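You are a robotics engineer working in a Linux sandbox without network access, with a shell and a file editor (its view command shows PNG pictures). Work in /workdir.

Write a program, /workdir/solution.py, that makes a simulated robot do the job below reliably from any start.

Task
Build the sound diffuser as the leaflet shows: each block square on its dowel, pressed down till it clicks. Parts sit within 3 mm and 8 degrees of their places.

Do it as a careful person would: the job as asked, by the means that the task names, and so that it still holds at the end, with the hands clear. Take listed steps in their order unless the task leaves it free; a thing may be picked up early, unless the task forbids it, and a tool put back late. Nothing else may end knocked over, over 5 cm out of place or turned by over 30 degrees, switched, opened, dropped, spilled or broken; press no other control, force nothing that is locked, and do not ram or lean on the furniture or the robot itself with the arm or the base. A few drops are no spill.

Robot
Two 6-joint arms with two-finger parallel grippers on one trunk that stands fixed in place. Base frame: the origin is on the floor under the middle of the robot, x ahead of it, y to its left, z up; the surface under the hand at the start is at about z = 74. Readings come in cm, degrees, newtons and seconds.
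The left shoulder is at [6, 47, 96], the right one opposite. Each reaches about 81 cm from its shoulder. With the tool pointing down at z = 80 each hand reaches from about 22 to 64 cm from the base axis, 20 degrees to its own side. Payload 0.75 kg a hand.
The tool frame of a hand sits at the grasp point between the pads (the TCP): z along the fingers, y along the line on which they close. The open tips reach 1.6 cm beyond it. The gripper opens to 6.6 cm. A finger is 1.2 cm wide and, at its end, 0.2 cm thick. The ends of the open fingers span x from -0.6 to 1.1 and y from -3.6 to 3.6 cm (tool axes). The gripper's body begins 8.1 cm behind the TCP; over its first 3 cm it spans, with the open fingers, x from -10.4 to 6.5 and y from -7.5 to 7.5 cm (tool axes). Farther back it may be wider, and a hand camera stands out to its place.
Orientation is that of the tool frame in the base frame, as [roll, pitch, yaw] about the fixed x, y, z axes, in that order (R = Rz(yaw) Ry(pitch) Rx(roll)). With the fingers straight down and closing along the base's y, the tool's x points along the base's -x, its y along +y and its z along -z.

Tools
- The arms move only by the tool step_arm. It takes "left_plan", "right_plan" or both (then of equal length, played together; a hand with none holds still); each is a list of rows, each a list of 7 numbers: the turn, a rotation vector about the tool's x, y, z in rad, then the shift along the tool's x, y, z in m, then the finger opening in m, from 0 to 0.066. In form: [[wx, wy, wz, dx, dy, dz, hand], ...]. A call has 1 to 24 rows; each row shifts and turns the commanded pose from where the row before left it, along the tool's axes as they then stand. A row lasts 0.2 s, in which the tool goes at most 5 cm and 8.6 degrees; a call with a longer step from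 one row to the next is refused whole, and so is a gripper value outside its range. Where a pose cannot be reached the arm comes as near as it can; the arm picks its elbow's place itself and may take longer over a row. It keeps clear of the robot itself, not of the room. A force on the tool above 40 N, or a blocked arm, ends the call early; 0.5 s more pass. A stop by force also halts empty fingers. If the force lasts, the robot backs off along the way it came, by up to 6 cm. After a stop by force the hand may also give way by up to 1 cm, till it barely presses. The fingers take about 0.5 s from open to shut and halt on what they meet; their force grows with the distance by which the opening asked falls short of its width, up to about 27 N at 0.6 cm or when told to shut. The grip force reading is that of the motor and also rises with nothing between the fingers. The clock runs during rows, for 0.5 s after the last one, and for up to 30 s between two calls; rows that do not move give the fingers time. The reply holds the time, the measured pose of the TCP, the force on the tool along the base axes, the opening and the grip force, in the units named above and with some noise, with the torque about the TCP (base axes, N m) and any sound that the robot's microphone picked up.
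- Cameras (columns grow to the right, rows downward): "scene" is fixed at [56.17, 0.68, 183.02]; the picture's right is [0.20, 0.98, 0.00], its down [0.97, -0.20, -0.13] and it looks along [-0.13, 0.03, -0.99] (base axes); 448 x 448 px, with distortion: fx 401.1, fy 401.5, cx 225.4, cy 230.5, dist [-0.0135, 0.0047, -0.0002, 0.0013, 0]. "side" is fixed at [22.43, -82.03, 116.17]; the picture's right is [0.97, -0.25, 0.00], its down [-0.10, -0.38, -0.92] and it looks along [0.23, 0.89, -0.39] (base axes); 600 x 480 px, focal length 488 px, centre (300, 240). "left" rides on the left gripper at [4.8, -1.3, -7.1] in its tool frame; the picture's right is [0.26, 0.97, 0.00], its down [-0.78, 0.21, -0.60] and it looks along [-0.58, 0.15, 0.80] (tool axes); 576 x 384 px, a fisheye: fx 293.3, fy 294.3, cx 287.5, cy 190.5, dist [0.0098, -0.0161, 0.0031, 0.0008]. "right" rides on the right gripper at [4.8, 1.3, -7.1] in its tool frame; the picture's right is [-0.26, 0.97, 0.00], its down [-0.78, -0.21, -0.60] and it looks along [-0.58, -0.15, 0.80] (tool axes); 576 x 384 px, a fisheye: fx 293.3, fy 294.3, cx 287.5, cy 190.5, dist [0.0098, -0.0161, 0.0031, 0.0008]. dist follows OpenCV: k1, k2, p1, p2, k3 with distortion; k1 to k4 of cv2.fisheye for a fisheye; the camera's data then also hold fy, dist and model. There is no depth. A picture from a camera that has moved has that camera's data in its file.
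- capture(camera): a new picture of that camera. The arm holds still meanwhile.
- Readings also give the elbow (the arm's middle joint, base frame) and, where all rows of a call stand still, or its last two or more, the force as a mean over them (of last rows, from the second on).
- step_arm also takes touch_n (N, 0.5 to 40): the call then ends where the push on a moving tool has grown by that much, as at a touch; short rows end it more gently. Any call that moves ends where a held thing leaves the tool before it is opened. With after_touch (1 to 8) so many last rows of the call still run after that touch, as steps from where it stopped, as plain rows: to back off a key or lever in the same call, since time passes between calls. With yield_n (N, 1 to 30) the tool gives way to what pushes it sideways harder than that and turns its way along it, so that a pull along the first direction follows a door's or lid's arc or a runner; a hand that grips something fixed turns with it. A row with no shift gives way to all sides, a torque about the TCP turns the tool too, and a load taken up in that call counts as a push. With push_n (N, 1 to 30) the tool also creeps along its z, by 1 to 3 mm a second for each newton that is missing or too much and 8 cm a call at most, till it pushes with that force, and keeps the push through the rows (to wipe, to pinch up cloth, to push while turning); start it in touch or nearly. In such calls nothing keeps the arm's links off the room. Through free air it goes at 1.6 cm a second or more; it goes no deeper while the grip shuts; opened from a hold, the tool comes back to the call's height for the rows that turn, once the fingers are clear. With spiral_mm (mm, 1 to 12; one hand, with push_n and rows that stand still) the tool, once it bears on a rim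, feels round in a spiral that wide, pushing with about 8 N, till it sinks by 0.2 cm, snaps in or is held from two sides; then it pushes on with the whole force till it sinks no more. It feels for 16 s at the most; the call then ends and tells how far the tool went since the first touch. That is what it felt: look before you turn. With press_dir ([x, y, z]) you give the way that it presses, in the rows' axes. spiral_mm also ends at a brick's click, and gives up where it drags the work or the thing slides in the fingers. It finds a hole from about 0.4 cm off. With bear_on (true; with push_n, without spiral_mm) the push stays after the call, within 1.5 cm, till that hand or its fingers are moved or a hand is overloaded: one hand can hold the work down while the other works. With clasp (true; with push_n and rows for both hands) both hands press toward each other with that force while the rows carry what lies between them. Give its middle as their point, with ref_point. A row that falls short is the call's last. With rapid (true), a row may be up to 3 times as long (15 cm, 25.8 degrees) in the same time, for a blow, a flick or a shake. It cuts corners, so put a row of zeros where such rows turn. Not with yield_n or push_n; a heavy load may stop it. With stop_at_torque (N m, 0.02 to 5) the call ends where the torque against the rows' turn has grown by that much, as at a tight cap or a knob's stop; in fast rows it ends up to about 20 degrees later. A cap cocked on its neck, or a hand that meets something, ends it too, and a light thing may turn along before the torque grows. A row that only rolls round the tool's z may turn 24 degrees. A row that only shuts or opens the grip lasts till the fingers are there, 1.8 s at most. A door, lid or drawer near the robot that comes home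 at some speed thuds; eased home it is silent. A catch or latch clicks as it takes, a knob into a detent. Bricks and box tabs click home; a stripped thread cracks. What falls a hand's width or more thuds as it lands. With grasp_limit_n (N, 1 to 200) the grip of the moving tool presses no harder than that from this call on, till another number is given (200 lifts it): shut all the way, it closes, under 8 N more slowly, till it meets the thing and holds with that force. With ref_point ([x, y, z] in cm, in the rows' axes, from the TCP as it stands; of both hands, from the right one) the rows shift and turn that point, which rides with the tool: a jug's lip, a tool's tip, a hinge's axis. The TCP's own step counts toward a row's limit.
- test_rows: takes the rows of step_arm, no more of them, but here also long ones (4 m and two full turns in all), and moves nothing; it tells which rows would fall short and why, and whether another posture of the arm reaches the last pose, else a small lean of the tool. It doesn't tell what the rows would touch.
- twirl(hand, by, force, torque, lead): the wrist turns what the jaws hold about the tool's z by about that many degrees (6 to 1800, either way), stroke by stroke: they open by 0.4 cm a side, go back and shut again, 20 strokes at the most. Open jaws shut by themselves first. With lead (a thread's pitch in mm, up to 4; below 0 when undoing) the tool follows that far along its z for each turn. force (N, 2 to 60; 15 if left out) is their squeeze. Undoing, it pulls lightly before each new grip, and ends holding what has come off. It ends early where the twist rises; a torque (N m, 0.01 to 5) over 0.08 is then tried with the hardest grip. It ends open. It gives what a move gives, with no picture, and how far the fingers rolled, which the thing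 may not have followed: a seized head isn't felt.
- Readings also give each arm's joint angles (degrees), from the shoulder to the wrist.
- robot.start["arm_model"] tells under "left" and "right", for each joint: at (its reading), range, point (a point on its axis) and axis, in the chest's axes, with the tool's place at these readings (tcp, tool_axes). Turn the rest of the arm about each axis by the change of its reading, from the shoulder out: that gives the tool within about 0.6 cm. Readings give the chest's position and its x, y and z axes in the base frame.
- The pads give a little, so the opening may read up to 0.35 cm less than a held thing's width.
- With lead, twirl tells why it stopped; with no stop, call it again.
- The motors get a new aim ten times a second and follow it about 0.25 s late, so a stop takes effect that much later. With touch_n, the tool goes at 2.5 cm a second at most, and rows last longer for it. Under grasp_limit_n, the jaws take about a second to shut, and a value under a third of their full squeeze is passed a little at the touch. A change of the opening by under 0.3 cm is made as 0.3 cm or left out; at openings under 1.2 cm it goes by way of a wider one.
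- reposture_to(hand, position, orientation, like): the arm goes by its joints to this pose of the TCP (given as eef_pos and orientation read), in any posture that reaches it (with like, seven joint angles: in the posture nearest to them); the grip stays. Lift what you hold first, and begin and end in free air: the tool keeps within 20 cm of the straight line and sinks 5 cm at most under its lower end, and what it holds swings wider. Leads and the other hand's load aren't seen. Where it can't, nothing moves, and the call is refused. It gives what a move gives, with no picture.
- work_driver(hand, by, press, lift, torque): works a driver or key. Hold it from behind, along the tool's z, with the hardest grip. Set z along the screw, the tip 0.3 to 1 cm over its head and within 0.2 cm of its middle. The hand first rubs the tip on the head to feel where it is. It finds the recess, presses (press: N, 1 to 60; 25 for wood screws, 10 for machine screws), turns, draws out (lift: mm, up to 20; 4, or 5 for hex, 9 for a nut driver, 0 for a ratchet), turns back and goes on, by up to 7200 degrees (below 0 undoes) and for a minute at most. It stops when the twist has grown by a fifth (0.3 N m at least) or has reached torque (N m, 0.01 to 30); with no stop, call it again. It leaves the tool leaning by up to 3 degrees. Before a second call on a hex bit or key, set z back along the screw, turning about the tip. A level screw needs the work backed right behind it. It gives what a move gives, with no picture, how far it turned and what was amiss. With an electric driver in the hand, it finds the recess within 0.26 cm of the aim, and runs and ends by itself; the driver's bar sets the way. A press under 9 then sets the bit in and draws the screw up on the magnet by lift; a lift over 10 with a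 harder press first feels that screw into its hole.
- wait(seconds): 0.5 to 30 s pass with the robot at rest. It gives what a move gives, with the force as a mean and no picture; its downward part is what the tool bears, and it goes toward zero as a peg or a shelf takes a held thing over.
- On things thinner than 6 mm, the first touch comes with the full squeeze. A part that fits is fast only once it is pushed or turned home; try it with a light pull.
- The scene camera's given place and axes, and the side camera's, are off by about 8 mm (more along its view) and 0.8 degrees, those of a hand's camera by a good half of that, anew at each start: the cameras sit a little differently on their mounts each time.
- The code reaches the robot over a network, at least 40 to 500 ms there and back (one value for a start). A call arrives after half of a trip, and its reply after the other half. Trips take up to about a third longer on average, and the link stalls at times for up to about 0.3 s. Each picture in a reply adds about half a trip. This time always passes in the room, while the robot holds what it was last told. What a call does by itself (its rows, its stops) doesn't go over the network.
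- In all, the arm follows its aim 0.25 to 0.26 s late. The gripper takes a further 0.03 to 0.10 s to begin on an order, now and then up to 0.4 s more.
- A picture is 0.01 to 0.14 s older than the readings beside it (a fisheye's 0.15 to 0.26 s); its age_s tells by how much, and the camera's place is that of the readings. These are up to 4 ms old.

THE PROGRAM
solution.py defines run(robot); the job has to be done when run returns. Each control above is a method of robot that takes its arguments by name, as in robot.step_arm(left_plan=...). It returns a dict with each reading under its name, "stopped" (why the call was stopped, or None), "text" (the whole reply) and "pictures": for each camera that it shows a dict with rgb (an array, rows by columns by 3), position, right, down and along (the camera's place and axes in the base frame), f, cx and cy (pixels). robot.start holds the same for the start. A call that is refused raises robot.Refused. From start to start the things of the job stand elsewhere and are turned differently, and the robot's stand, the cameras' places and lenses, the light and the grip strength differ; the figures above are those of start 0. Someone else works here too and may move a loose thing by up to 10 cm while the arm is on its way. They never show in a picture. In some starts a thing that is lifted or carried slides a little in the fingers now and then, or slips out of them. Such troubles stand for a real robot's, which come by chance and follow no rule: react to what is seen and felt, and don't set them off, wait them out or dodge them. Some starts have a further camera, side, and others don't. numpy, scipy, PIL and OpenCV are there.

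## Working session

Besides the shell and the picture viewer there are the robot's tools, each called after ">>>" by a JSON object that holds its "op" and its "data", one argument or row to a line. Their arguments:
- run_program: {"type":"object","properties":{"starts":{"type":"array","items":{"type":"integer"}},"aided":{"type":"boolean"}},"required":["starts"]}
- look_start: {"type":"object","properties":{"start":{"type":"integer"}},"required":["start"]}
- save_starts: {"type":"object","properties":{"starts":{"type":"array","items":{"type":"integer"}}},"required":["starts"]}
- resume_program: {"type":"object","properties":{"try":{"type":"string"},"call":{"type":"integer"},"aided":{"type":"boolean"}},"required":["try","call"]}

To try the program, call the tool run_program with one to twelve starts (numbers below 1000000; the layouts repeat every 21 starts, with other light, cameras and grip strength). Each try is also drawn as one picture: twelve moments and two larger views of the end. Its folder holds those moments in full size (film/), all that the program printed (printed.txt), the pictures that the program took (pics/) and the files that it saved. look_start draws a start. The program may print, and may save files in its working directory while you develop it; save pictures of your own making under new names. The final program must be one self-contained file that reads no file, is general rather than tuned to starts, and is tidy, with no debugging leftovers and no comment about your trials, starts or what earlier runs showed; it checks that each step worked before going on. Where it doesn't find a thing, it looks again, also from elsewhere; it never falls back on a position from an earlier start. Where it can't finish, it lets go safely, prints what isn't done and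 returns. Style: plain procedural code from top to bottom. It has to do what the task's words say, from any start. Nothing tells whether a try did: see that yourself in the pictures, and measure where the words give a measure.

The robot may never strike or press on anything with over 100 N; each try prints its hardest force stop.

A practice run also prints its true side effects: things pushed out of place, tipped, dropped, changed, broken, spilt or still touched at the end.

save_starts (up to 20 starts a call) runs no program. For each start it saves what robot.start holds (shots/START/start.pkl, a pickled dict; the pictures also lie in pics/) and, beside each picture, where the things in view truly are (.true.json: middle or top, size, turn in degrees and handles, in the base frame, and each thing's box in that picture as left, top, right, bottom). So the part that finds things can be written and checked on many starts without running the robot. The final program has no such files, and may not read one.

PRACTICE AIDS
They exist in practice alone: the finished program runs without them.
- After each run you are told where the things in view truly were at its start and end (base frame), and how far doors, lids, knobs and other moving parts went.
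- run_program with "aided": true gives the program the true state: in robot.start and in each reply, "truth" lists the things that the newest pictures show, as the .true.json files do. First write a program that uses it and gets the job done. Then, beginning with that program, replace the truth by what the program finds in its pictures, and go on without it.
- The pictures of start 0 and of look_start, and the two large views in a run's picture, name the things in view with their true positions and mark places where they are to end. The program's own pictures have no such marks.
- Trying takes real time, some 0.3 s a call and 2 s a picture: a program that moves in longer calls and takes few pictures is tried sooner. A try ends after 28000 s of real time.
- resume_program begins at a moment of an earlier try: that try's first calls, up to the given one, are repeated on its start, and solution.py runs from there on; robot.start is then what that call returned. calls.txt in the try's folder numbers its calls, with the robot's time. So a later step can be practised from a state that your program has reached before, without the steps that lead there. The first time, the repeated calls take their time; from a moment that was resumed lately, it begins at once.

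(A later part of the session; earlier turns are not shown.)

```bash
cd /workdir; ls; wc -l src/*.py
```

```text
armerr.pkl
build.py
colours.npy
dbg.py
dev.py
e2.py
e3.py
e4.py
e5.py
e6.py
e7.py
eaid.py
ebase.py
fitted.pkl
mont.py
pics
runs
shots
solution.py
src
start0
t1.py
t10.py
t11.py
t12.py
t13.py
t14.py
t15.py
t16.py
t17.py
t18.py
t2.py
t3.py
t4.py
t5.py
t6.py
t7.py
t8.py
t9.py
v
   96 src/a_geom.py
  127 src/b_kin.py
  103 src/c_model.py
  345 src/d_vision.py
  138 src/e_motion.py
  200 src/f_find.py
  256 src/g_map.py
  212 src/h_plan.py
  381 src/i_job.py
 1858 total
```

```bash
cd /workdir; cat src/a_geom.py src/b_kin.py src/c_model.py
```

```text
import numpy as np
import cv2
from scipy.linalg import block_diag
from scipy.spatial.transform import Rotation

# ---------------------------------------------------------------- geometry (cm, radians)

EX, EY, EZ = np.eye(3)
RAD = np.pi / 180


def rot(w):
    return cv2.Rodrigues(np.asarray(w, float))[0]


def rotvec(R):
    return Rotation.from_matrix(R).as_rotvec()


def frame(R=None, p=(0, 0, 0)):
    T = np.eye(4)
    if R is not None:
        T[:3, :3] = R
    T[:3, 3] = p
    return T


def inv(T):
    return frame(T[:3, :3].T, -T[:3, :3].T @ T[:3, 3])


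def apply(T, P):
    return np.asarray(P) @ T[:3, :3].T + T[:3, 3]


def shifted(T, d):
    return frame(T[:3, :3], T[:3, 3] + d)


def nudged(T, d):
    """T shifted by d[:3] and turned by d[3:] about its own origin, both along the outer axes."""
    return frame(rot(d[3:]) @ T[:3, :3], T[:3, 3] + d[:3])


def gap(A, B):
    """The nudge that takes A to B."""
    return np.r_[B[:3, 3] - A[:3, 3], rotvec(B[:3, :3] @ A[:3, :3].T)]


def unit(v):
    return v / (np.linalg.norm(v, axis=-1, keepdims=True) + 1e-12)


def wrap(a, period=2 * np.pi):
    return (a + period / 2) % period - period / 2


def camera_pose(pic):
    R = np.array([pic["right"], pic["down"], pic["along"]], float).T
    u, _, v = np.linalg.svd(R)
    return frame(u @ v, pic["position"])


def project(pic, P):
    """Pixels of points that are given in the camera's frame."""
    x, y, z = P[..., 0], P[..., 1], P[..., 2]
    k = pic.get("dist", np.zeros(5))
    if pic.get("model") == "fisheye":
        r = np.hypot(x, y) + 1e-12
        t = np.arctan2(r, z)
        t2 = np.minimum(t * t, 2.5)
        s = t * (1 + t2 * (k[0] + t2 * (k[1] + t2 * (k[2] + t2 * k[3])))) / r
        u, v = x * s, y * s
    else:
        z = np.maximum(z, 1e-3)
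        x, y = x / z, y / z
        r2 = np.minimum(x * x + y * y, 2.0)
        s = 1 + r2 * (k[0] + r2 * (k[1] + r2 * k[4]))
        u = x * s + 2 * k[2] * x * y + k[3] * (r2 + 2 * x * x)
        v = y * s + 2 * k[3] * x * y + k[2] * (r2 + 2 * y * y)
    return np.stack([pic["f"] * u + pic["cx"], pic.get("fy", pic["f"]) * v + pic["cy"]], -1)


def rays(pic, uv):
    """Unit rays in the camera's frame through these pixels."""
    c = np.array([pic["cx"], pic["cy"]])
    f = np.array([pic["f"], pic.get("fy", pic["f"])])
    m = (uv - c) / f
    for _ in range(5):
        if pic.get("model") == "fisheye":
            t = np.linalg.norm(m, axis=-1, keepdims=True) + 1e-12
            d = np.concatenate([m / t * np.sin(t), np.cos(t)], -1)
        else:
            d = unit(np.concatenate([m, np.ones_like(m[..., :1])], -1))
        m = m + (uv - project(pic, d)) / f
    return d


# ---------------------------------------------------------------- arm kinematics

HANDS = ("left", "right")


def rz(a):
    c, s, o = np.cos(a), np.sin(a), np.zeros_like(a)
    return np.stack([c, -s, o, s, c, o, o, o, o + 1], -1).reshape(np.shape(a) + (3, 3))


def ry(a):
    c, s, o = np.cos(a), np.sin(a), np.zeros_like(a)
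    return np.stack([c, o, s, o, o + 1, o, -s, o, c], -1).reshape(np.shape(a) + (3, 3))


def frames(R, p):
    T = np.zeros(np.broadcast_shapes(np.shape(R)[:-2], np.shape(p)[:-1]) + (4, 4))
    T[..., :3, :3], T[..., :3, 3], T[..., 3, 3] = R, p, 1
    return T


def learn_arm(start, hand):
    m = start["arm_model"][hand]
    p = np.array(m["point"], float)
    upper = p[3] - p[1]
    moving = [0, 1, 3, 4, 5, 6]
    return {
        "name": hand,
        "sign": np.sign(m["axis"][0][2]),
        "shoulder": p[1] + start["chest position"],
        "upper": np.linalg.norm(upper),
        "crook": np.arctan2(np.hypot(*upper[:2]), upper[2]) - m["at"][1] * RAD,
        "fore": np.linalg.norm(p[5] - p[3]),
        "hand": np.linalg.norm(np.array(m["tcp"]) - p[5]),
        "range": np.array(m["range"], float)[moving] * RAD,
    }


def links(arm, q):
    """Elbow, wrist and tool frame for joint angles q (any number of sets)."""
    q = np.asarray(q, float)
    s = arm["sign"]
    base = rz(s * q[..., 0])
    elbow = arm["shoulder"] + arm["upper"] * (base @ ry(q[..., 1] + arm["crook"]))[..., 2]
    fore = base @ ry(q[..., 1] + q[..., 2])
    wrist = elbow + arm["fore"] * fore[..., 2]
    R = fore @ rz(s * q[..., 3]) @ ry(q[..., 4]) @ rz(s * q[..., 5])
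    return elbow, wrist, frames(R, wrist + arm["hand"] * R[..., 2])


def forward(arm, q):
    return links(arm, q)[2]


def inverse(arm, T):
    """Joint angles for tool frames T (elbow up, wrist bent down); the arm is straight where T is too far."""
    s, a, b = arm["sign"], arm["upper"], arm["fore"]
    w = T[..., :3, 3] - arm["hand"] * T[..., :3, 2] - arm["shoulder"]
    d = np.linalg.norm(w, axis=-1)
    dd = np.clip(d, 5, a + b - 0.01)
    aim = np.arctan2(np.hypot(w[..., 0], w[..., 1]), w[..., 2])
    up = aim - np.arccos((a * a + dd * dd - b * b) / (2 * a * dd))
    fore = aim + np.arccos((b * b + dd * dd - a * a) / (2 * b * dd))
    swing = np.arctan2(w[..., 1], w[..., 0])
    M = np.swapaxes(rz(swing) @ ry(fore), -1, -2) @ T[..., :3, :3]
    q = np.stack([s * swing, up - arm["crook"], fore - up + arm["crook"],
                  s * np.arctan2(M[..., 1, 2], M[..., 0, 2]),
                  np.arccos(np.clip(M[..., 2, 2], -1, 1)),
                  s * np.arctan2(M[..., 2, 1], -M[..., 2, 0])], -1)
    return q


def read_pose(reply, hand):
    R = Rotation.from_euler("xyz", reply[hand + "_orientation"], degrees=True).as_matrix()
    return frame(R, reply[hand + "_eef_pos"])


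def pointing(p, heading=0.0, tilt=0.0, roll=0.0):
    """Tool frame at p whose fingers lean from straight down toward the heading; the camera trails them."""
    return frames(rz(np.asarray(heading, float)) @ ry(np.pi - np.asarray(tilt, float))
                  @ rz(np.asarray(roll, float)), p)


def jacobian(arm, q):
    T = forward(arm, q)
    return np.array([gap(T, U) for U in forward(arm, q + 1e-5 * np.eye(6))]).T / 1e-5


# The readings miss the true pose by: joint offsets, sag, play, a shift of the arm's base, one of the tool
# and a rest that holds only near one posture. These are their spreads.
FLAWS = np.r_[np.r_[np.full(6, 2.5), 1, 0.3, 0.4, 2, 2, 2, np.full(6, 0.2)] * RAD,
              0.3, 0.3, 0.6, np.full(3, 0.3 * RAD), np.repeat([0.15, 0.5 * RAD, 0.08, 0.25 * RAD], 3)]


def joint_error(arm, q, flaws):
    elbow, wrist, T = links(arm, q + 1e-5 * np.r_[np.zeros((1, 6)), np.eye(6)])
    energy = 0.08 * elbow[:, 2] + 0.07 * wrist[:, 2] + 0.08 * (T[:, 2, 3] - 10 * T[:, 2, 2] - T[:, 2, 0])
    return flaws[:6] + flaws[6:12] * (energy[1:] - energy[0]) / 1e-5 + flaws[12:18] * arm["sense"]


def mounts(arm, flaws):
    base = nudged(frame(None, arm["shoulder"]), flaws[18:24]) @ frame(None, -arm["shoulder"])
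    return base, nudged(np.eye(4), flaws[24:30] + flaws[30:])


def true_pose(arm, q=None, flaws=None):
    """Where the tool truly is at these readings of the joints."""
    q, flaws = arm["q"] if q is None else q, arm["flaws"] if flaws is None else flaws
    base, tool = mounts(arm, flaws)
    return base @ forward(arm, q + joint_error(arm, q, flaws)) @ tool


def joints_for(arm, T, near=None):
    """The readings at which the tool truly is at T; for many T, the error is taken near one posture."""
    base, tool = mounts(arm, arm["flaws"])
    q = inverse(arm, inv(base) @ T @ inv(tool))
    return q - joint_error(arm, q - arm["flaws"][:6] if near is None else near, arm["flaws"])


def room(arm, q):
    """How far (degrees) a posture is from the joints' ends, a straight elbow and a straight wrist."""
    ends = np.minimum(q - arm["range"][:, 0], arm["range"][:, 1] - q).min(-1) - 2 * RAD
    elbow = q[..., 2] + min(0, arm["flaws"][2]) - arm["crook"] - 14 * RAD
    wrist = q[..., 4] + min(0, arm["flaws"][4]) - 14 * RAD
    return np.minimum(ends, np.minimum(elbow, wrist)) / RAD


# ---------------------------------------------------------------- the things of the job

SIDE = 4.0
LENGTH = {"cream": 2.5, "orange": 5.0, "teal": 7.5, "brown": 10.0}
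BOARD_SIDE, BOARD_THICK, PITCH = 19.0, 1.2, 4.2
DOWEL_RADIUS, DOWEL_HEIGHT = 0.38, 1.3
TABLE = 74.0

# The leaflet's view from above, hangers at the top; its steps go from the lowest blocks to the tallest.
PLAN = (("teal", "cream", "brown", "orange"),
        ("orange", "brown", None, "teal"),
        ("brown", "orange", "teal", "cream"),
        ("cream", "teal", "cream", "orange"))
CELLS = [(r, c) for r in range(4) for c in range(4) if PLAN[r][c]]

# The leaflet leans on its stand; its seven figures: across, up, half width, half height.
LEAFLET_HALF, LEAFLET_LEAN = np.array([0.1, 21.2, 15.1]), 30 * RAD
FIGURES = ((15.3, 18.8, 3.8, 3.3), (5.2, 18.8, 3.8, 3.3), (-4.9, 18.8, 3.8, 3.3), (-15.1, 18.4, 3.6, 3.3),
           (15.2, 5.3, 3.6, 3.3), (2.5, 6.7, 4.8, 4.5), (-12.6, 5.8, 4.6, 4.5))

RIDGES = np.array([(i, i + d) for d in (1, 2, 4) for i in range(8) if not i & d])

# One finger as two convex pieces: tool x, distance outward from its pad, tool z.
FINGER = (np.array([[0.85, 0, 1.6], [-0.05, 0, 1.6], [0.85, 0.25, 1.6], [2.1, 0.55, -3.3], [2.1, 2.4, -3.3],
                    [-1.5, 0.5, -5.3], [-1.5, 2.5, -5.3], [2.1, 2.6, -5.3]]),
          np.array([[2.1, 0.55, -3.3], [2.1, 2.6, -3.3], [3.0, 0.65, -4.0], [3.0, 2.7, -4.0], [3.2, 0.7, -4.9],
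                    [3.2, 2.8, -4.9], [2.4, 0.7, -7.0], [2.4, 3.5, -7.0], [-1.5, 0.5, -5.3], [-1.7, 0.5, -7.5],
                    [-1.7, 3.5, -7.5]]))
TIP, PAD = np.array([0.85, 0.05, 1.6]), np.array([0.35, 0, 0.8])

# Points on the rest of the hand: rail, camera, the bracket opposite it, and wrist.
HAND = np.array([[x, y, z] for x in (-2.6, 2.6) for y in np.linspace(-7.6, 7.6, 7) for z in (-8, -11.2)]
                + [[x, y, z] for x, z in ((3.6, -7.2), (5.6, -6.4), (6.7, -7.8), (6.7, -11), (-5, -8.3), (-7.6, -8.6),
                                          (-10.3, -9.5), (-11.2, -11.8), (-9, -13.5)) for y in (-2.8, 0, 2.8)]
                + [[4.6 * np.cos(a), 4.6 * np.sin(a), z] for a in np.arange(8) * np.pi / 4 for z in (-14, -18, -22)])


def make_block(kind, T):
    """A block's frame sits at its middle, with z from its hole to its top."""
    return {"kind": kind, "T": T, "half": np.array([SIDE, SIDE, LENGTH[kind]]) / 2}


def make_board(T):
    """The board's frame sits at the middle of its plate, with x toward the hangers."""
    return {"kind": "board", "T": T, "half": np.array([BOARD_SIDE, BOARD_SIDE, BOARD_THICK]) / 2}


def dowel_foot(cell):
    return np.array([(1.5 - cell[0]) * PITCH, (1.5 - cell[1]) * PITCH, BOARD_THICK / 2])


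def seat_pose(board, cell, yaw=0.0):
    """Where a block's frame belongs when the block is home on this cell's dowel."""
    return board["T"] @ frame(rz(yaw), dowel_foot(cell) + EZ * LENGTH[PLAN[cell[0]][cell[1]]] / 2)


def resting(kind, posture):
    """A block's frame over the origin when it stands, lies or stands on its head."""
    height = SIDE / 2 if posture == "lies" else LENGTH[kind] / 2
    return frame(ry({"stands": 0.0, "lies": np.pi / 2, "inverted": np.pi}[posture]), EZ * (TABLE + height))


def on_leaflet(across, up):
    return frame(ry(LEAFLET_LEAN), EZ * TABLE) @ frame(None, [0, across, up])


def corners(body):
    return apply(body["T"], CORNERS * body["half"])


def outline(body):
    """Points along all edges of a box."""
    ends, share = corners(body)[RIDGES], np.linspace(0, 1, 5)[:, None, None]
    return (ends[:, 0] * share + ends[:, 1] * (1 - share)).reshape(-1, 3)


def hand_points(opening):
    tip, rest = FINGER
    finger = np.r_[tip, rest[2:], tip[[0, 1, 2, 2]] * 0.75 + tip[[3, 5, 4, 6]] * 0.25,
                   tip[[0, 1, 2, 2]] * 0.45 + tip[[3, 5, 4, 6]] * 0.55]
    return np.r_[on_finger(finger, 1, opening), on_finger(finger, -1, opening), HAND]


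def on_finger(points, side, opening):
    return (points + [0, opening / 2, 0]) * [1, side, 1]


def cast(origin, dirs, bodies):
    """Distance along each ray to the first body or the table, and that body's index (-1: none)."""
    with np.errstate(divide="ignore", invalid="ignore"):
        best = np.where(dirs[:, 2] < -1e-3, (TABLE - origin[2]) / dirs[:, 2], 1e4) + 0.3
        index = np.full(len(dirs), -1)
        for i, b in enumerate(bodies):
            R = b["T"][:3, :3]
            o, d = (origin - b["T"][:3, 3]) @ R, dirs @ R
            t1, t2 = (-b["half"] - o) / d, (b["half"] - o) / d
            near, far = np.minimum(t1, t2).max(1), np.maximum(t1, t2).min(1)
            hit = (near < far) & (near > 0) & (near < best)
            best[hit], index[hit] = near[hit], i
    return np.where(index < 0, best - 0.3, best), index
```

```bash
cd /workdir; cat src/d_vision.py src/e_motion.py
```

```text
# ---------------------------------------------------------------- pictures: colours

KINDS = ("other", "board", "cream", "orange", "teal", "brown")

# Lightness, redness and blueness (logarithms, against the table's grey) in light, glare and shade:
# kind, share, mean, spread.
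COLOURS = (
    ("other", 1.0, (0.0, 0.0, 0.0), (0.15, 0.025, 0.03)),
    ("other", 0.6, (-0.35, 0.0, 0.01), (0.25, 0.025, 0.035)),
    ("other", 0.4, (0.08, -0.15, -0.08), (0.12, 0.035, 0.03)),
    ("other", 0.2, (-0.3, -0.15, -0.06), (0.2, 0.04, 0.04)),
    ("other", 0.5, (-1.1, 0.0, 0.07), (0.5, 0.05, 0.06)),
    ("other", 0.2, (0.45, 0.0, -0.06), (0.15, 0.018, 0.022)),
    ("other", 0.05, (-0.2, 0.0, -0.1), (0.8, 0.4, 0.4)),
    ("board", 1.0, (0.17, 0.17, -0.28), (0.18, 0.03, 0.06)),
    ("board", 0.3, (0.2, 0.11, -0.26), (0.08, 0.04, 0.04)),
    ("board", 0.3, (-0.5, 0.24, -0.35), (0.3, 0.04, 0.08)),
    ("cream", 0.7, (0.44, 0.03, -0.18), (0.12, 0.035, 0.035)),
    ("cream", 0.4, (0.36, -0.08, -0.07), (0.08, 0.04, 0.08)),
    ("cream", 0.4, (-0.3, 0.09, -0.19), (0.3, 0.03, 0.035)),
    ("orange", 1.0, (-0.11, 0.48, -0.42), (0.2, 0.07, 0.1)),
    ("orange", 0.3, (0.03, 0.32, -0.35), (0.12, 0.05, 0.07)),
    ("orange", 0.7, (-0.9, 0.56, -0.49), (0.3, 0.07, 0.13)),
    ("teal", 1.0, (0.06, -0.55, 0.02), (0.22, 0.12, 0.035)),
    ("teal", 0.7, (-0.7, -0.55, 0.04), (0.3, 0.13, 0.04)),
    ("brown", 1.0, (-0.5, 0.22, -0.02), (0.2, 0.05, 0.04)),
    ("brown", 0.7, (-1.25, 0.26, -0.03), (0.28, 0.055, 0.05)),
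)


def tones(rgb):
    v = np.log(rgb.astype(np.float32) + 6)
    return np.stack([v[..., 1], v[..., 0] - v[..., 1], v[..., 2] - v[..., 1]], -1)


def table_tone(pic, cam):
    """The grey of the table top: the commonest dull colour where the table must be."""
    h, w = pic["rgb"].shape[:2]
    uv = np.stack(np.meshgrid(np.arange(2, w, 4), np.arange(2, h, 4)), -1).reshape(-1, 2)
    d = rays(pic, uv.astype(float)) @ cam[:3, :3].T
    P = cam[:3, 3] + d * ((TABLE - cam[2, 3]) / np.minimum(d[:, 2:], -1e-3))
    c = tones(cv2.blur(pic["rgb"], (3, 3)))[uv[:, 1], uv[:, 0]]
    dull = (c[:, 0] > 4.2) & (abs(c[:, 1] - 0.06) < 0.14) & (abs(c[:, 2] + 0.1) < 0.2)
    inside = dull & (abs(P[:, 0] - 44) < 17) & (abs(P[:, 1] - 12) < 36)
    c = c[inside] if inside.sum() > 50 else c[dull]
    some = c[::max(1, len(c) // 300)]
    close = (np.abs(some[:, None] - c[None]) < (0.25, 0.025, 0.03)).all(-1)
    return np.median(c[close[close.sum(1).argmax()]], 0)


def kind_maps(pic, grey):
    """For each pixel, how likely it shows each of KINDS."""
    t = tones(cv2.GaussianBlur(pic["rgb"].astype(np.float32), (0, 0), 0.7)) - np.float32(grey)
    t[..., 2] -= 0.08 * t[..., 0]
    p = np.full(t.shape[:2] + (len(KINDS),), 1e-6, np.float32)
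    for kind, share, mean, width in COLOURS:
        z = (t - np.float32(mean)) / np.float32(width)
        p[..., KINDS.index(kind)] += np.float32(share / np.prod(width)) / (1 + np.einsum("ijk,ijk->ij", z, z) / 8) ** 5.5
    return p / p.sum(-1, keepdims=True)


def finger_mask(pic, mount, opening):
    mask = np.zeros(pic["rgb"].shape[:2], np.uint8)
    share = np.linspace(0, 1, 5)[:, None, None, None]
    for side in (-1, 1):
        for piece in FINGER:
            P = on_finger(piece, side, opening)
            P = (P[:, None] * share + P[None] * (1 - share)).reshape(-1, 3)
            cv2.fillConvexPoly(mask, cv2.convexHull(np.int32(project(pic, apply(inv(mount), P)).round())), 1)
    v, u = np.indices(mask.shape)
    mask[np.hypot(u - pic["cx"], v - pic["cy"]) > 1.04 * pic["f"]] = 1
    return cv2.dilate(mask, np.ones((5, 5), np.uint8))


def make_view(pic, rig, mount, grey, opening=None):
    """A picture with the pose of what carries the camera (rig) and the camera's place on it (mount)."""
    h, w = pic["rgb"].shape[:2]
    step = 2 if opening is None else 3
    mask = np.zeros((h, w), np.uint8) if opening is None else finger_mask(pic, mount, opening)
    soft = np.sqrt(cv2.GaussianBlur(pic["rgb"].astype(np.float32), (0, 0), 0.6) + 4)
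    return {"pic": pic, "rig": rig, "mount": mount, "mask": mask, "soft": soft, "kinds": kind_maps(pic, grey),
            "light": np.log(soft[..., 1] ** 2 + 2) - grey[0], "step": step,
            "grid": np.stack(np.meshgrid(np.arange(0.0, w, step), np.arange(0.0, h, step)), -1)}


def eye_of(view):
    return (view["rig"] @ view["mount"])[:3, 3]


def hide(view, P, margin):
    """Mask what the hull of these points covers."""
    hull = cv2.convexHull(np.int32(pixels(view, P).clip(-3000, 3000).round()))
    cv2.fillConvexPoly(view["mask"], hull, 1)
    cv2.polylines(view["mask"], [hull], True, 1, 2 * margin + 1)


def pixels(view, P):
    return project(view["pic"], apply(inv(view["rig"] @ view["mount"]), P))


def in_sight(view, uv, margin=2):
    h, w = view["mask"].shape
    ok = (uv[..., 0] >= margin) & (uv[..., 0] < w - 1 - margin) & (uv[..., 1] >= margin) & (uv[..., 1] < h - 1 - margin)
    u, v = np.clip(uv[..., 0] + 0.5, 0, w - 1).astype(int), np.clip(uv[..., 1] + 0.5, 0, h - 1).astype(int)
    return ok & (view["mask"][v, u] == 0)


def sample(image, uv):
    flat = uv.reshape(-1, 2).astype(np.float32)
    n = len(flat)
    grid = np.zeros((n // 512 + 1, 512, 2), np.float32)
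    grid.reshape(-1, 2)[:n] = flat
    layers = image.reshape(image.shape[:2] + (-1,))
    out = [cv2.remap(np.ascontiguousarray(layers[..., i:i + 3]), grid, None, cv2.INTER_LINEAR,
                     borderMode=cv2.BORDER_REPLICATE).reshape(grid.shape[0] * 512, -1)[:n]
           for i in range(0, layers.shape[2], 3)]
    return np.concatenate(out, 1).reshape(uv.shape[:-1] + image.shape[2:])


def trace(view, uv, bodies):
    """What the model shows at these pixels: the points hit and their bodies."""
    cam = view["rig"] @ view["mount"]
    d = rays(view["pic"], uv) @ cam[:3, :3].T
    t, index = cast(cam[:3, 3], d, bodies)
    return cam[:3, 3] + d * t[:, None], index


def kind_numbers(bodies):
    return np.array([KINDS.index(b["kind"]) if b["kind"] in KINDS else 0 for b in bodies] + [0])


# ---------------------------------------------------------------- pictures: fitting the model's edges

def box_edges(view, body, spacing):
    """Points along a box's edges that face the camera: place, direction, outward direction, whether outline."""
    eye = apply(inv(body["T"]), eye_of(view))
    half, out = body["half"], []
    for a in range(3):
        i, j = (a + 1) % 3, (a + 2) % 3
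        for si in (-1, 1):
            for sj in (-1, 1):
                lean = np.array([si * eye[i] - half[i], sj * eye[j] - half[j]])
                if lean.max() <= 0:
                    continue
                mid = np.zeros(3)
                mid[i], mid[j] = si * half[i], sj * half[j]
                scale = view["pic"]["f"] / np.linalg.norm(eye - mid)
                thin = lean / np.linalg.norm(eye - mid) * 2 * half[[j, i]] * scale
                if thin.min() > 0 and thin.min() < 3:
                    continue
                n = int(np.clip(2 * half[a] * scale / spacing, 2, 40))
                P = mid + np.outer((np.arange(n) + 0.5) / n * 1.8 - 0.9, np.eye(3)[a] * half[a])
                outward = np.sign(mid)
                out.append(np.c_[P, np.tile(np.r_[np.eye(3)[a], outward, lean.min() <= 0], (n, 1))])
    return np.concatenate(out) if out else np.zeros((0, 10))


def dowel_edges(view, board):
    eye = apply(inv(board["T"]), eye_of(view))
    out = []
    for cell in CELLS:
        foot = dowel_foot(cell)
        if view["pic"]["f"] * DOWEL_RADIUS / np.linalg.norm(eye - foot) < 2.5:
            continue
        toward = np.arctan2(*(eye - foot)[1::-1])
        for a in toward + np.arange(8) * np.pi / 4:
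            n = np.array([np.cos(a), np.sin(a), 0])
            out.append(np.r_[foot + DOWEL_RADIUS * n + DOWEL_HEIGHT * EZ, np.cross(EZ, n), n, 2])
        if np.hypot(*(eye - foot)[:2]) > 0.45 * eye[2]:
            for a in (toward - np.pi / 2, toward + np.pi / 2):
                n = np.array([np.cos(a), np.sin(a), 0])
                out += [np.r_[foot + DOWEL_RADIUS * n + z * DOWEL_HEIGHT * EZ, EZ, n, 3] for z in (0.35, 0.7)]
    return np.array(out).reshape(-1, 10)


def visible_edges(view, bodies, chosen, spacing):
    """The chosen bodies' edge points that nothing hides, with the kinds expected on their two sides."""
    cam = view["rig"] @ view["mount"]
    local, owner = [np.zeros((0, 10))], []
    for i in chosen:
        e = box_edges(view, bodies[i], spacing)
        if bodies[i]["kind"] == "board":
            e = np.r_[e, dowel_edges(view, bodies[i])]
        local.append(e)
        owner += [i] * len(e)
    local, owner = np.concatenate(local), np.array(owner, int)
    T = np.array([b["T"] for b in bodies])[owner]
    P = np.einsum("nij,nj->ni", T[:, :3, :3], local[:, :3]) + T[:, :3, 3]
    uv = pixels(view, P)
    keep = in_sight(view, uv, 3) & ((P - cam[:3, 3]) @ cam[:3, 2] > 1)
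    local, owner, T, P, uv = local[keep], owner[keep], T[keep], P[keep], uv[keep]
    along = unit(pixels(view, P + 0.01 * np.einsum("nij,nj->ni", T[:, :3, :3], local[:, 3:6])) - uv)
    normal = along[:, ::-1] * [1, -1]
    outward = pixels(view, P + 0.01 * np.einsum("nij,nj->ni", T[:, :3, :3], local[:, 6:9])) - uv
    normal *= np.where((outward * normal).sum(1) < 0, -1, 1)[:, None]
    distance = np.linalg.norm(P - cam[:3, 3], axis=1)
    keep = np.ones(len(P), bool)
    behind = []
    for step in (-2.5, 0.0, 2.5):
        Q, index = trace(view, uv + step * normal, bodies)
        nearer = np.linalg.norm(Q - cam[:3, 3], axis=1) < distance - 0.25
        keep &= ~(nearer & (index != owner) & (index >= 0)) & in_sight(view, uv + step * normal)
        behind.append(index)
    kinds = kind_numbers(bodies)
    edges = {"local": local[:, :3], "type": local[:, 9], "owner": owner, "uv": uv, "normal": normal,
             "inside": kinds[owner], "outside": kinds[behind[2]], "clear": (behind[2] < 0) | (behind[2] == owner)}
    return {k: v[keep] for k, v in edges.items()}


def edge_strengths(view, edges, reach):
    """How much each place along an edge point's normal looks like that edge."""
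    steps = np.arange(-reach - 3, reach + 4)
    line = edges["uv"][:, None] + steps[None, :, None] * edges["normal"][:, None]
    side = edges["normal"][:, None, ::-1] * [1, -1] * np.where(edges["type"] < 2, 1.3, 0.5)[:, None, None]
    colour = sample(view["soft"], np.stack([line - side, line, line + side])).mean(0)
    change = colour[:, 4:-2] - colour[:, 2:-4]
    light = change.mean(-1)
    strength = np.sqrt(light ** 2 + 6 * ((change - light[..., None]) ** 2).mean(-1))
    kinds = sample(view["kinds"], line)
    kinds[..., 1] += kinds[..., 2] * np.where(edges["outside"] == 2, 0, 0.8)[:, None]
    own = np.take_along_axis(kinds, edges["inside"][:, None, None], 2)[..., 0]
    inner, outer = np.maximum(own[:, :-6], own[:, 1:-5]), np.minimum(own[:, 6:], own[:, 5:-1])
    outline = ((edges["type"] == 1) & (edges["outside"] != edges["inside"]))[:, None]
    likely = np.where(outline, (0.1 + inner) * (1.1 - outer), (0.1 + inner) * (0.1 + np.maximum(own[:, 6:], own[:, 5:-1])))
    likely = np.where((edges["type"] == 3)[:, None] & (light < 0), 0, likely)
    seen = in_sight(view, line)
    return strength, likely * (seen[:, :-6] & seen[:, 3:-3] & seen[:, 6:])


def find_edges(view, edges, reach):
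    """The offset of the best picture edge along each normal, and a weight for it."""
    strength, likely = edge_strengths(view, edges, reach + 1)
    peak = (strength[:, 1:-1] >= strength[:, :-2]) & (strength[:, 1:-1] > strength[:, 2:])
    steps = np.arange(-reach, reach + 1)
    quality = peak * likely[:, 1:-1] * strength[:, 1:-1] ** 2 / (strength[:, 1:-1] ** 2 + 0.5 ** 2)
    k = (quality * np.sqrt(strength[:, 1:-1]) * np.exp(-(steps / reach) ** 2)).argmax(1)
    n = np.arange(len(k))
    a, b, c = strength[n, k], strength[n, k + 1], strength[n, k + 2]
    return steps[k] + np.clip(0.5 * (a - c) / np.minimum(a - 2 * b + c, -1e-6), -0.5, 0.5), np.minimum(quality[n, k], 1)


def spread(shift, turn):
    """Covariance of a pose from its spreads (cm and degrees; one number or three each)."""
    return np.diag(np.r_[np.ones(3) * shift, np.ones(3) * turn * RAD] ** 2 + 1e-10)


def fit(view, bodies, free, prior, reaches=(10, 7, 5, 3, 2, 2), start=None):
    """Move the rig and the free bodies (their indices) till the model's edges lie on the picture's.

    The prior is the covariance of their nudges. Returns the picture's pull on the nudges, its information
    matrix, and for each body how many edge points were in sight and how many were found."""
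    rig0, poses0 = view["rig"], [bodies[i]["T"] for i in free]
    y, pull, told, tally = np.zeros(len(prior)), np.zeros(len(prior)), np.zeros(prior.shape), np.zeros((len(bodies), 2))
    if start is not None:
        y[:6] = gap(rig0, start)
    slot = np.zeros(len(bodies), int)
    slot[free] = np.arange(len(free))

    def settle():
        view["rig"] = nudged(rig0, y[:6])
        for k, i in enumerate(free):
            bodies[i]["T"] = nudged(poses0[k], y[6 + 6 * k:12 + 6 * k])

    settle()
    for reach in reaches:
        edges = visible_edges(view, bodies, free, 6)
        owner, normal = edges["owner"], edges["normal"]
        if len(owner) == 0:
            break
        offset, weight = find_edges(view, edges, reach)
        goal = edges["uv"] + offset[:, None] * normal
        weight *= np.where(edges["type"] == 0, 0.5, 1.0)
        for _ in range(3):
            T = np.array([b["T"] for b in bodies])[owner]
            P = np.einsum("nij,nj->ni", T[:, :3, :3], edges["local"]) + T[:, :3, 3]
            uv = pixels(view, P + 1e-3 * np.r_[np.zeros((1, 3)), np.eye(3)][:, None])
            miss, g = ((goal - uv[0]) * normal).sum(1), ((uv[1:] - uv[0]) * normal).sum(2).T / 1e-3
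            J = np.zeros((len(P), len(free) + 1, 6))
            J[:, 0] = -np.c_[g, np.cross(P - view["rig"][:3, 3], g)]
            J[np.arange(len(P)), slot[owner] + 1] = np.c_[g, np.cross(P - T[:, :3, 3], g)]
            J = J.reshape(len(P), -1)
            w = weight / (1 + (miss / (0.3 * reach)) ** 2) / max(1.1, reach / 3) ** 2
            told = J.T @ (J * w[:, None])
            pull = np.linalg.solve(np.eye(len(y)) + told @ prior, J.T @ (w * miss) + told @ y)
            y = prior @ pull
            settle()
        good = (abs(miss) < 1.2) & (weight > 0.1)
        tally = np.stack([np.bincount(owner, None, len(bodies)), np.bincount(owner, good, len(bodies))], 1)
        view["edges"] = (uv[0], goal, good)  #dbg
    return pull, told, tally


def rough_rig(view, bodies, cov, rounds=5):
    """The rig's pose at which the model's colours best cover the picture's, by a shrinking random search."""
    rng = np.random.default_rng(0)
    h, w = view["mask"].shape
    step = 8 if view["pic"].get("model") == "fisheye" else 4
    uv = np.stack(np.meshgrid(np.arange(2, w, step), np.arange(2, h, step)), -1).reshape(-1, 2).astype(float)
    rig0, best = view["rig"], np.zeros(6)
    cov = cov + 1e-10 * np.eye(6)
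    root, info = np.linalg.cholesky(cov), np.linalg.inv(cov)
    gain = np.log((view["kinds"] + 0.1) / (view["kinds"][..., :1] + 0.1)) * (1 - view["mask"][..., None].astype(np.float32))
    for k in range(rounds):
        P, index = trace(dict(view, rig=nudged(rig0, best)), uv, bodies)
        kind = kind_numbers(bodies)[index]
        P, kind = P[kind > 0], kind[kind > 0]
        if len(P) < 5:
            break
        share = np.where(kind == 1, 0.4, 1.0)
        smooth = cv2.blur(gain, (1 + 2 * max(0, 4 - k),) * 2)
        tries = best + np.r_[np.zeros((1, 6)), rng.normal(size=(120, 6)) @ root.T * 0.55 ** k]
        cams = np.array([inv(nudged(rig0, d) @ view["mount"]) for d in tries])
        at = project(view["pic"], P @ cams[:, :3, :3].transpose(0, 2, 1) + cams[:, None, :3, 3]).round().astype(int)
        value = smooth[at[..., 1].clip(0, h - 1), at[..., 0].clip(0, w - 1), kind] @ share
        best = tries[np.argmax(value - 2 * np.einsum("ni,ij,nj->n", tries, info, tries))]
    return nudged(rig0, best)


def find_mount(pics, mount, opening):
    """The hand camera's true place, from where the two fingertips show in pictures of different ground."""
    light = cv2.GaussianBlur(np.max([p["rgb"].max(-1) for p in pics], 0).astype(np.float32), (0, 0), 0.7)
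    light = cv2.resize(light, None, fx=4, fy=4, interpolation=cv2.INTER_LINEAR)
    pic, A, b = pics[0], [np.eye(3) * 0.03], [mount[:3, 3] * 0.03]
    for side in (-1, 1):
        tip = on_finger(TIP, side, opening)
        uv = project(pic, apply(inv(mount), tip))
        ahead = unit(project(pic, apply(inv(mount), tip + [0.2, -0.15 * side, 1])) - uv)
        corner = np.maximum(np.int32((uv - 70) * 4), 0)
        patch = light[corner[1]:corner[1] + 560, corner[0]:corner[0] + 560]
        low, high = np.percentile(patch, (4, 70))
        dark = cv2.morphologyEx(np.uint8(patch < low + min(0.4 * (high - low), 45)), cv2.MORPH_OPEN, np.ones((5, 5)))
        _, label, stats, _ = cv2.connectedComponentsWithStats(dark)
        if len(stats) < 2:
            return mount
        v, u = np.nonzero(label == 1 + stats[1:, cv2.CC_STAT_AREA].argmax())
        found = (np.c_[u, v] + corner + 0.5) / 4 - 0.5
        found = found[np.argsort(found @ ahead)[-6:]].mean(0) + 1.5 * ahead
        DBG.setdefault('tips', []).append(found)  #dbg
        d = mount[:3, :3] @ rays(pic, found)
        A.append(np.eye(3) - np.outer(d, d))
        b.append(A[-1] @ tip)
    place = np.linalg.lstsq(np.concatenate(A), np.concatenate(b), rcond=None)[0]
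    return frame(mount[:3, :3], place) if np.linalg.norm(place - mount[:3, 3]) < 3 else mount


# ---------------------------------------------------------------- moving an arm

STIFFNESS = np.array([100, 255, 400, 60, 120, 50.0])
FRICTION = np.array([0.18, 1.22, 0.41, 0.18, 0.22, 0.30]) * RAD
DROOP = np.array([0.05, 0.60, -0.20, 0.0, 0.20, 0.05]) * RAD
WIDE_OPEN = 6.6


class Setback(Exception):
    """A step did not work out; the job goes on from a new look at things."""


def take_arm(robot, hand):
    arm = learn_arm(robot.start, hand)
    T = read_pose(robot.start, hand)
    arm.update(robot=robot, aim=T, q=inverse(arm, T), sense=np.zeros(6), flaws=np.zeros(len(FLAWS)),
               friction=FRICTION, droop=DROOP, opening=WIDE_OPEN, width=WIDE_OPEN, force=np.zeros(3),
               held=None, clicks=0, way=0.0, in_step=True,
               nominal_mount=inv(T) @ camera_pose(robot.start["pictures"][hand]))
    arm["mount"] = arm["nominal_mount"]
    return arm


def note_pose(arm, T):
    q = inverse(arm, T)
    arm["sense"] = np.clip(arm["sense"] + (q - arm["q"]) / (0.3 * RAD), -1, 1)
    arm["way"] += np.abs(q - arm["q"]).max()
    arm["q"] = q


def note_reply(arm, reply):
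    hand = arm["name"]
    note_pose(arm, read_pose(reply, hand))
    arm["width"], arm["force"] = reply[hand + "_opening"], np.array(reply[hand + "_contact_force"])
    heard = [line for line in reply["text"].split("\n") if line.startswith("heard")]
    arm["clicks"] += any("snap" in line or "click" in line for line in heard)
    DBG['clock'] = reply['clock']  #dbg
    if heard: say('      %s' % heard)  #dbg


def send(arm, poses, **options):
    """Command these tool poses, a row each or more where they lie too far apart."""
    rows = []
    for goal in poses:
        first, way = arm["aim"], gap(arm["aim"], goal)
        n = int(max(np.linalg.norm(way[:3]) / 4.8, np.linalg.norm(way[3:]) / (8.3 * RAD))) + 1
        for k in range(1, n + 1):
            pose = nudged(first, way * k / n)
            step = inv(arm["aim"]) @ pose
            rows.append(np.r_[rotvec(step[:3, :3]), step[:3, 3] / 100, min(arm["opening"] / 100, 0.066)].tolist())
            arm["aim"] = pose
    for k in range(0, len(rows), 24):
        reply = arm["robot"].step_arm(**{arm["name"] + "_plan": rows[k:k + 24]}, **options)
        note_reply(arm, reply)
        if reply["stopped"] or "out of reach" in reply["text"]:
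            say('      STOP', [x for x in reply['text'].split('\n') if not x.startswith(('left_', 'right_', 'chest'))])  #dbg
            arm["aim"], arm["in_step"] = read_pose(reply, arm["name"]), False
            if not options:
                raise Setback("the %s arm was stopped" % arm["name"])


def follow(arm, path, rest=0, learn=True):
    """Take the joints along a path, each aimed past its friction on the side to which it goes."""
    path = np.array(path)
    side = np.clip(np.diff(np.r_[[arm["q"]], path], axis=0) / (0.01 * RAD), -1, 1)
    side *= np.clip(np.abs(path - arm["q"]).max(0) / (0.05 * RAD), 0, 1)
    moved = np.abs(path[-1] - (path[-3] if len(path) > 2 else arm["q"])) > 0.1 * RAD
    aims = list(forward(arm, path - arm["droop"] + arm["friction"] * side))
    send(arm, aims + aims[-1:] * rest)
    dump(what='follow', hand=arm['name'], goal=path[-1], q=arm['q'], side=side[-1], moved=moved, droop=arm['droop'], friction=arm['friction'], learn=learn, n=len(path))  #dbg
    if learn:
        miss = np.clip(arm["q"] - path[-1], -0.8 * RAD, 0.8 * RAD) * moved
        arm["droop"] = DROOP + np.clip(arm["droop"] + 0.45 * miss - DROOP, -1.5 * RAD, 1.5 * RAD)
        arm["friction"] = np.clip(arm["friction"] - 0.08 * miss * side[-1], 0.5 * FRICTION, 1.6 * FRICTION)


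def paced(arm, corners, pace):
    """Rows along straight lines through these postures, slower at the two ends."""
    corners = np.array(corners)
    share = np.linspace(0, len(corners) - 1, 40 * (len(corners) - 1) + 1)
    dense = np.stack([np.interp(share, np.arange(len(corners)), c) for c in corners.T], 1)
    T = forward(arm, dense)
    shift = np.linalg.norm(np.diff(T[:, :3, 3], axis=0), axis=1)
    turn = np.linalg.norm(np.diff(T[:, :3, :3], axis=0), axis=(1, 2)) / np.sqrt(2)
    cost = np.max([shift / pace, turn / (7.5 * RAD), np.abs(np.diff(dense, axis=0)).max(1) / (9 * RAD)], 0)
    cost = np.r_[0, np.cumsum(cost + 1e-9)]
    n = int(cost[-1] + 0.6) + 2
    speed = np.minimum(1, np.minimum((np.arange(n) + 1) * 0.5, (n - np.arange(n)) ** 2 * 0.2))
    return np.stack([np.interp(np.cumsum(speed) / speed.sum() * cost[-1], cost, c) for c in dense.T], 1)


def line(arm, A, B, spacing=1.0):
    """Postures along the straight way from the true pose A to B, without the first."""
    way = gap(A, B)
    n = int(max(np.linalg.norm(way[:3]) / spacing, np.linalg.norm(way[3:]) / (4 * RAD))) + 1
    return np.array([joints_for(arm, nudged(A, way * k / n)) for k in range(1, n + 1)])


def glide(arm, T, pace=1.0, rest=0, learn=True):
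    path = line(arm, true_pose(arm), T, pace)
    if room(arm, path).min() < -4:
        raise Setback("a pose is out of the %s arm's reach" % arm["name"])
    if pace > 0.7:
        before = path[-2] if len(path) > 1 else arm["q"]
        path = np.r_[path[:-1], [0.3 * before + 0.7 * path[-1]], path[-1:]]
    follow(arm, path, rest, learn)


def set_fingers(arm, opening):
    arm["opening"] = opening
    send(arm, [arm["aim"]])


def bear_down(arm, newtons):
    """From where the tool bears on something, aim the soft joints so that it presses straight down."""
    lever = -jacobian(arm, arm["q"])[2] / 100
    aim = arm["q"] - arm["droop"] + newtons * lever / STIFFNESS + arm["friction"] * np.clip(lever * 20, -1, 1)
    now = inverse(arm, arm["aim"])
    send(arm, forward(arm, np.array([(now + aim) / 2, aim, aim])))


def ease_off(arm):
    send(arm, [forward(arm, arm["q"] - arm["droop"])] * 2)


def get_in_step(arm):
    """After a stop, give the robot a whole pose again, so that the rows start from a known one."""
    T = forward(arm, arm["q"] - arm["droop"])
    angles = Rotation.from_matrix(T[:3, :3]).as_euler("xyz", degrees=True)
    try:
        reply = arm["robot"].reposture_to(hand=arm["name"], position=T[:3, 3].tolist(), orientation=angles.tolist(),
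                                          like=np.insert(arm["q"] / RAD, 2, 0).tolist())
    except arm["robot"].Refused:
        return
    note_reply(arm, reply)
    arm["aim"], arm["in_step"] = read_pose(reply, arm["name"]) if reply["stopped"] else T, not reply["stopped"]
```

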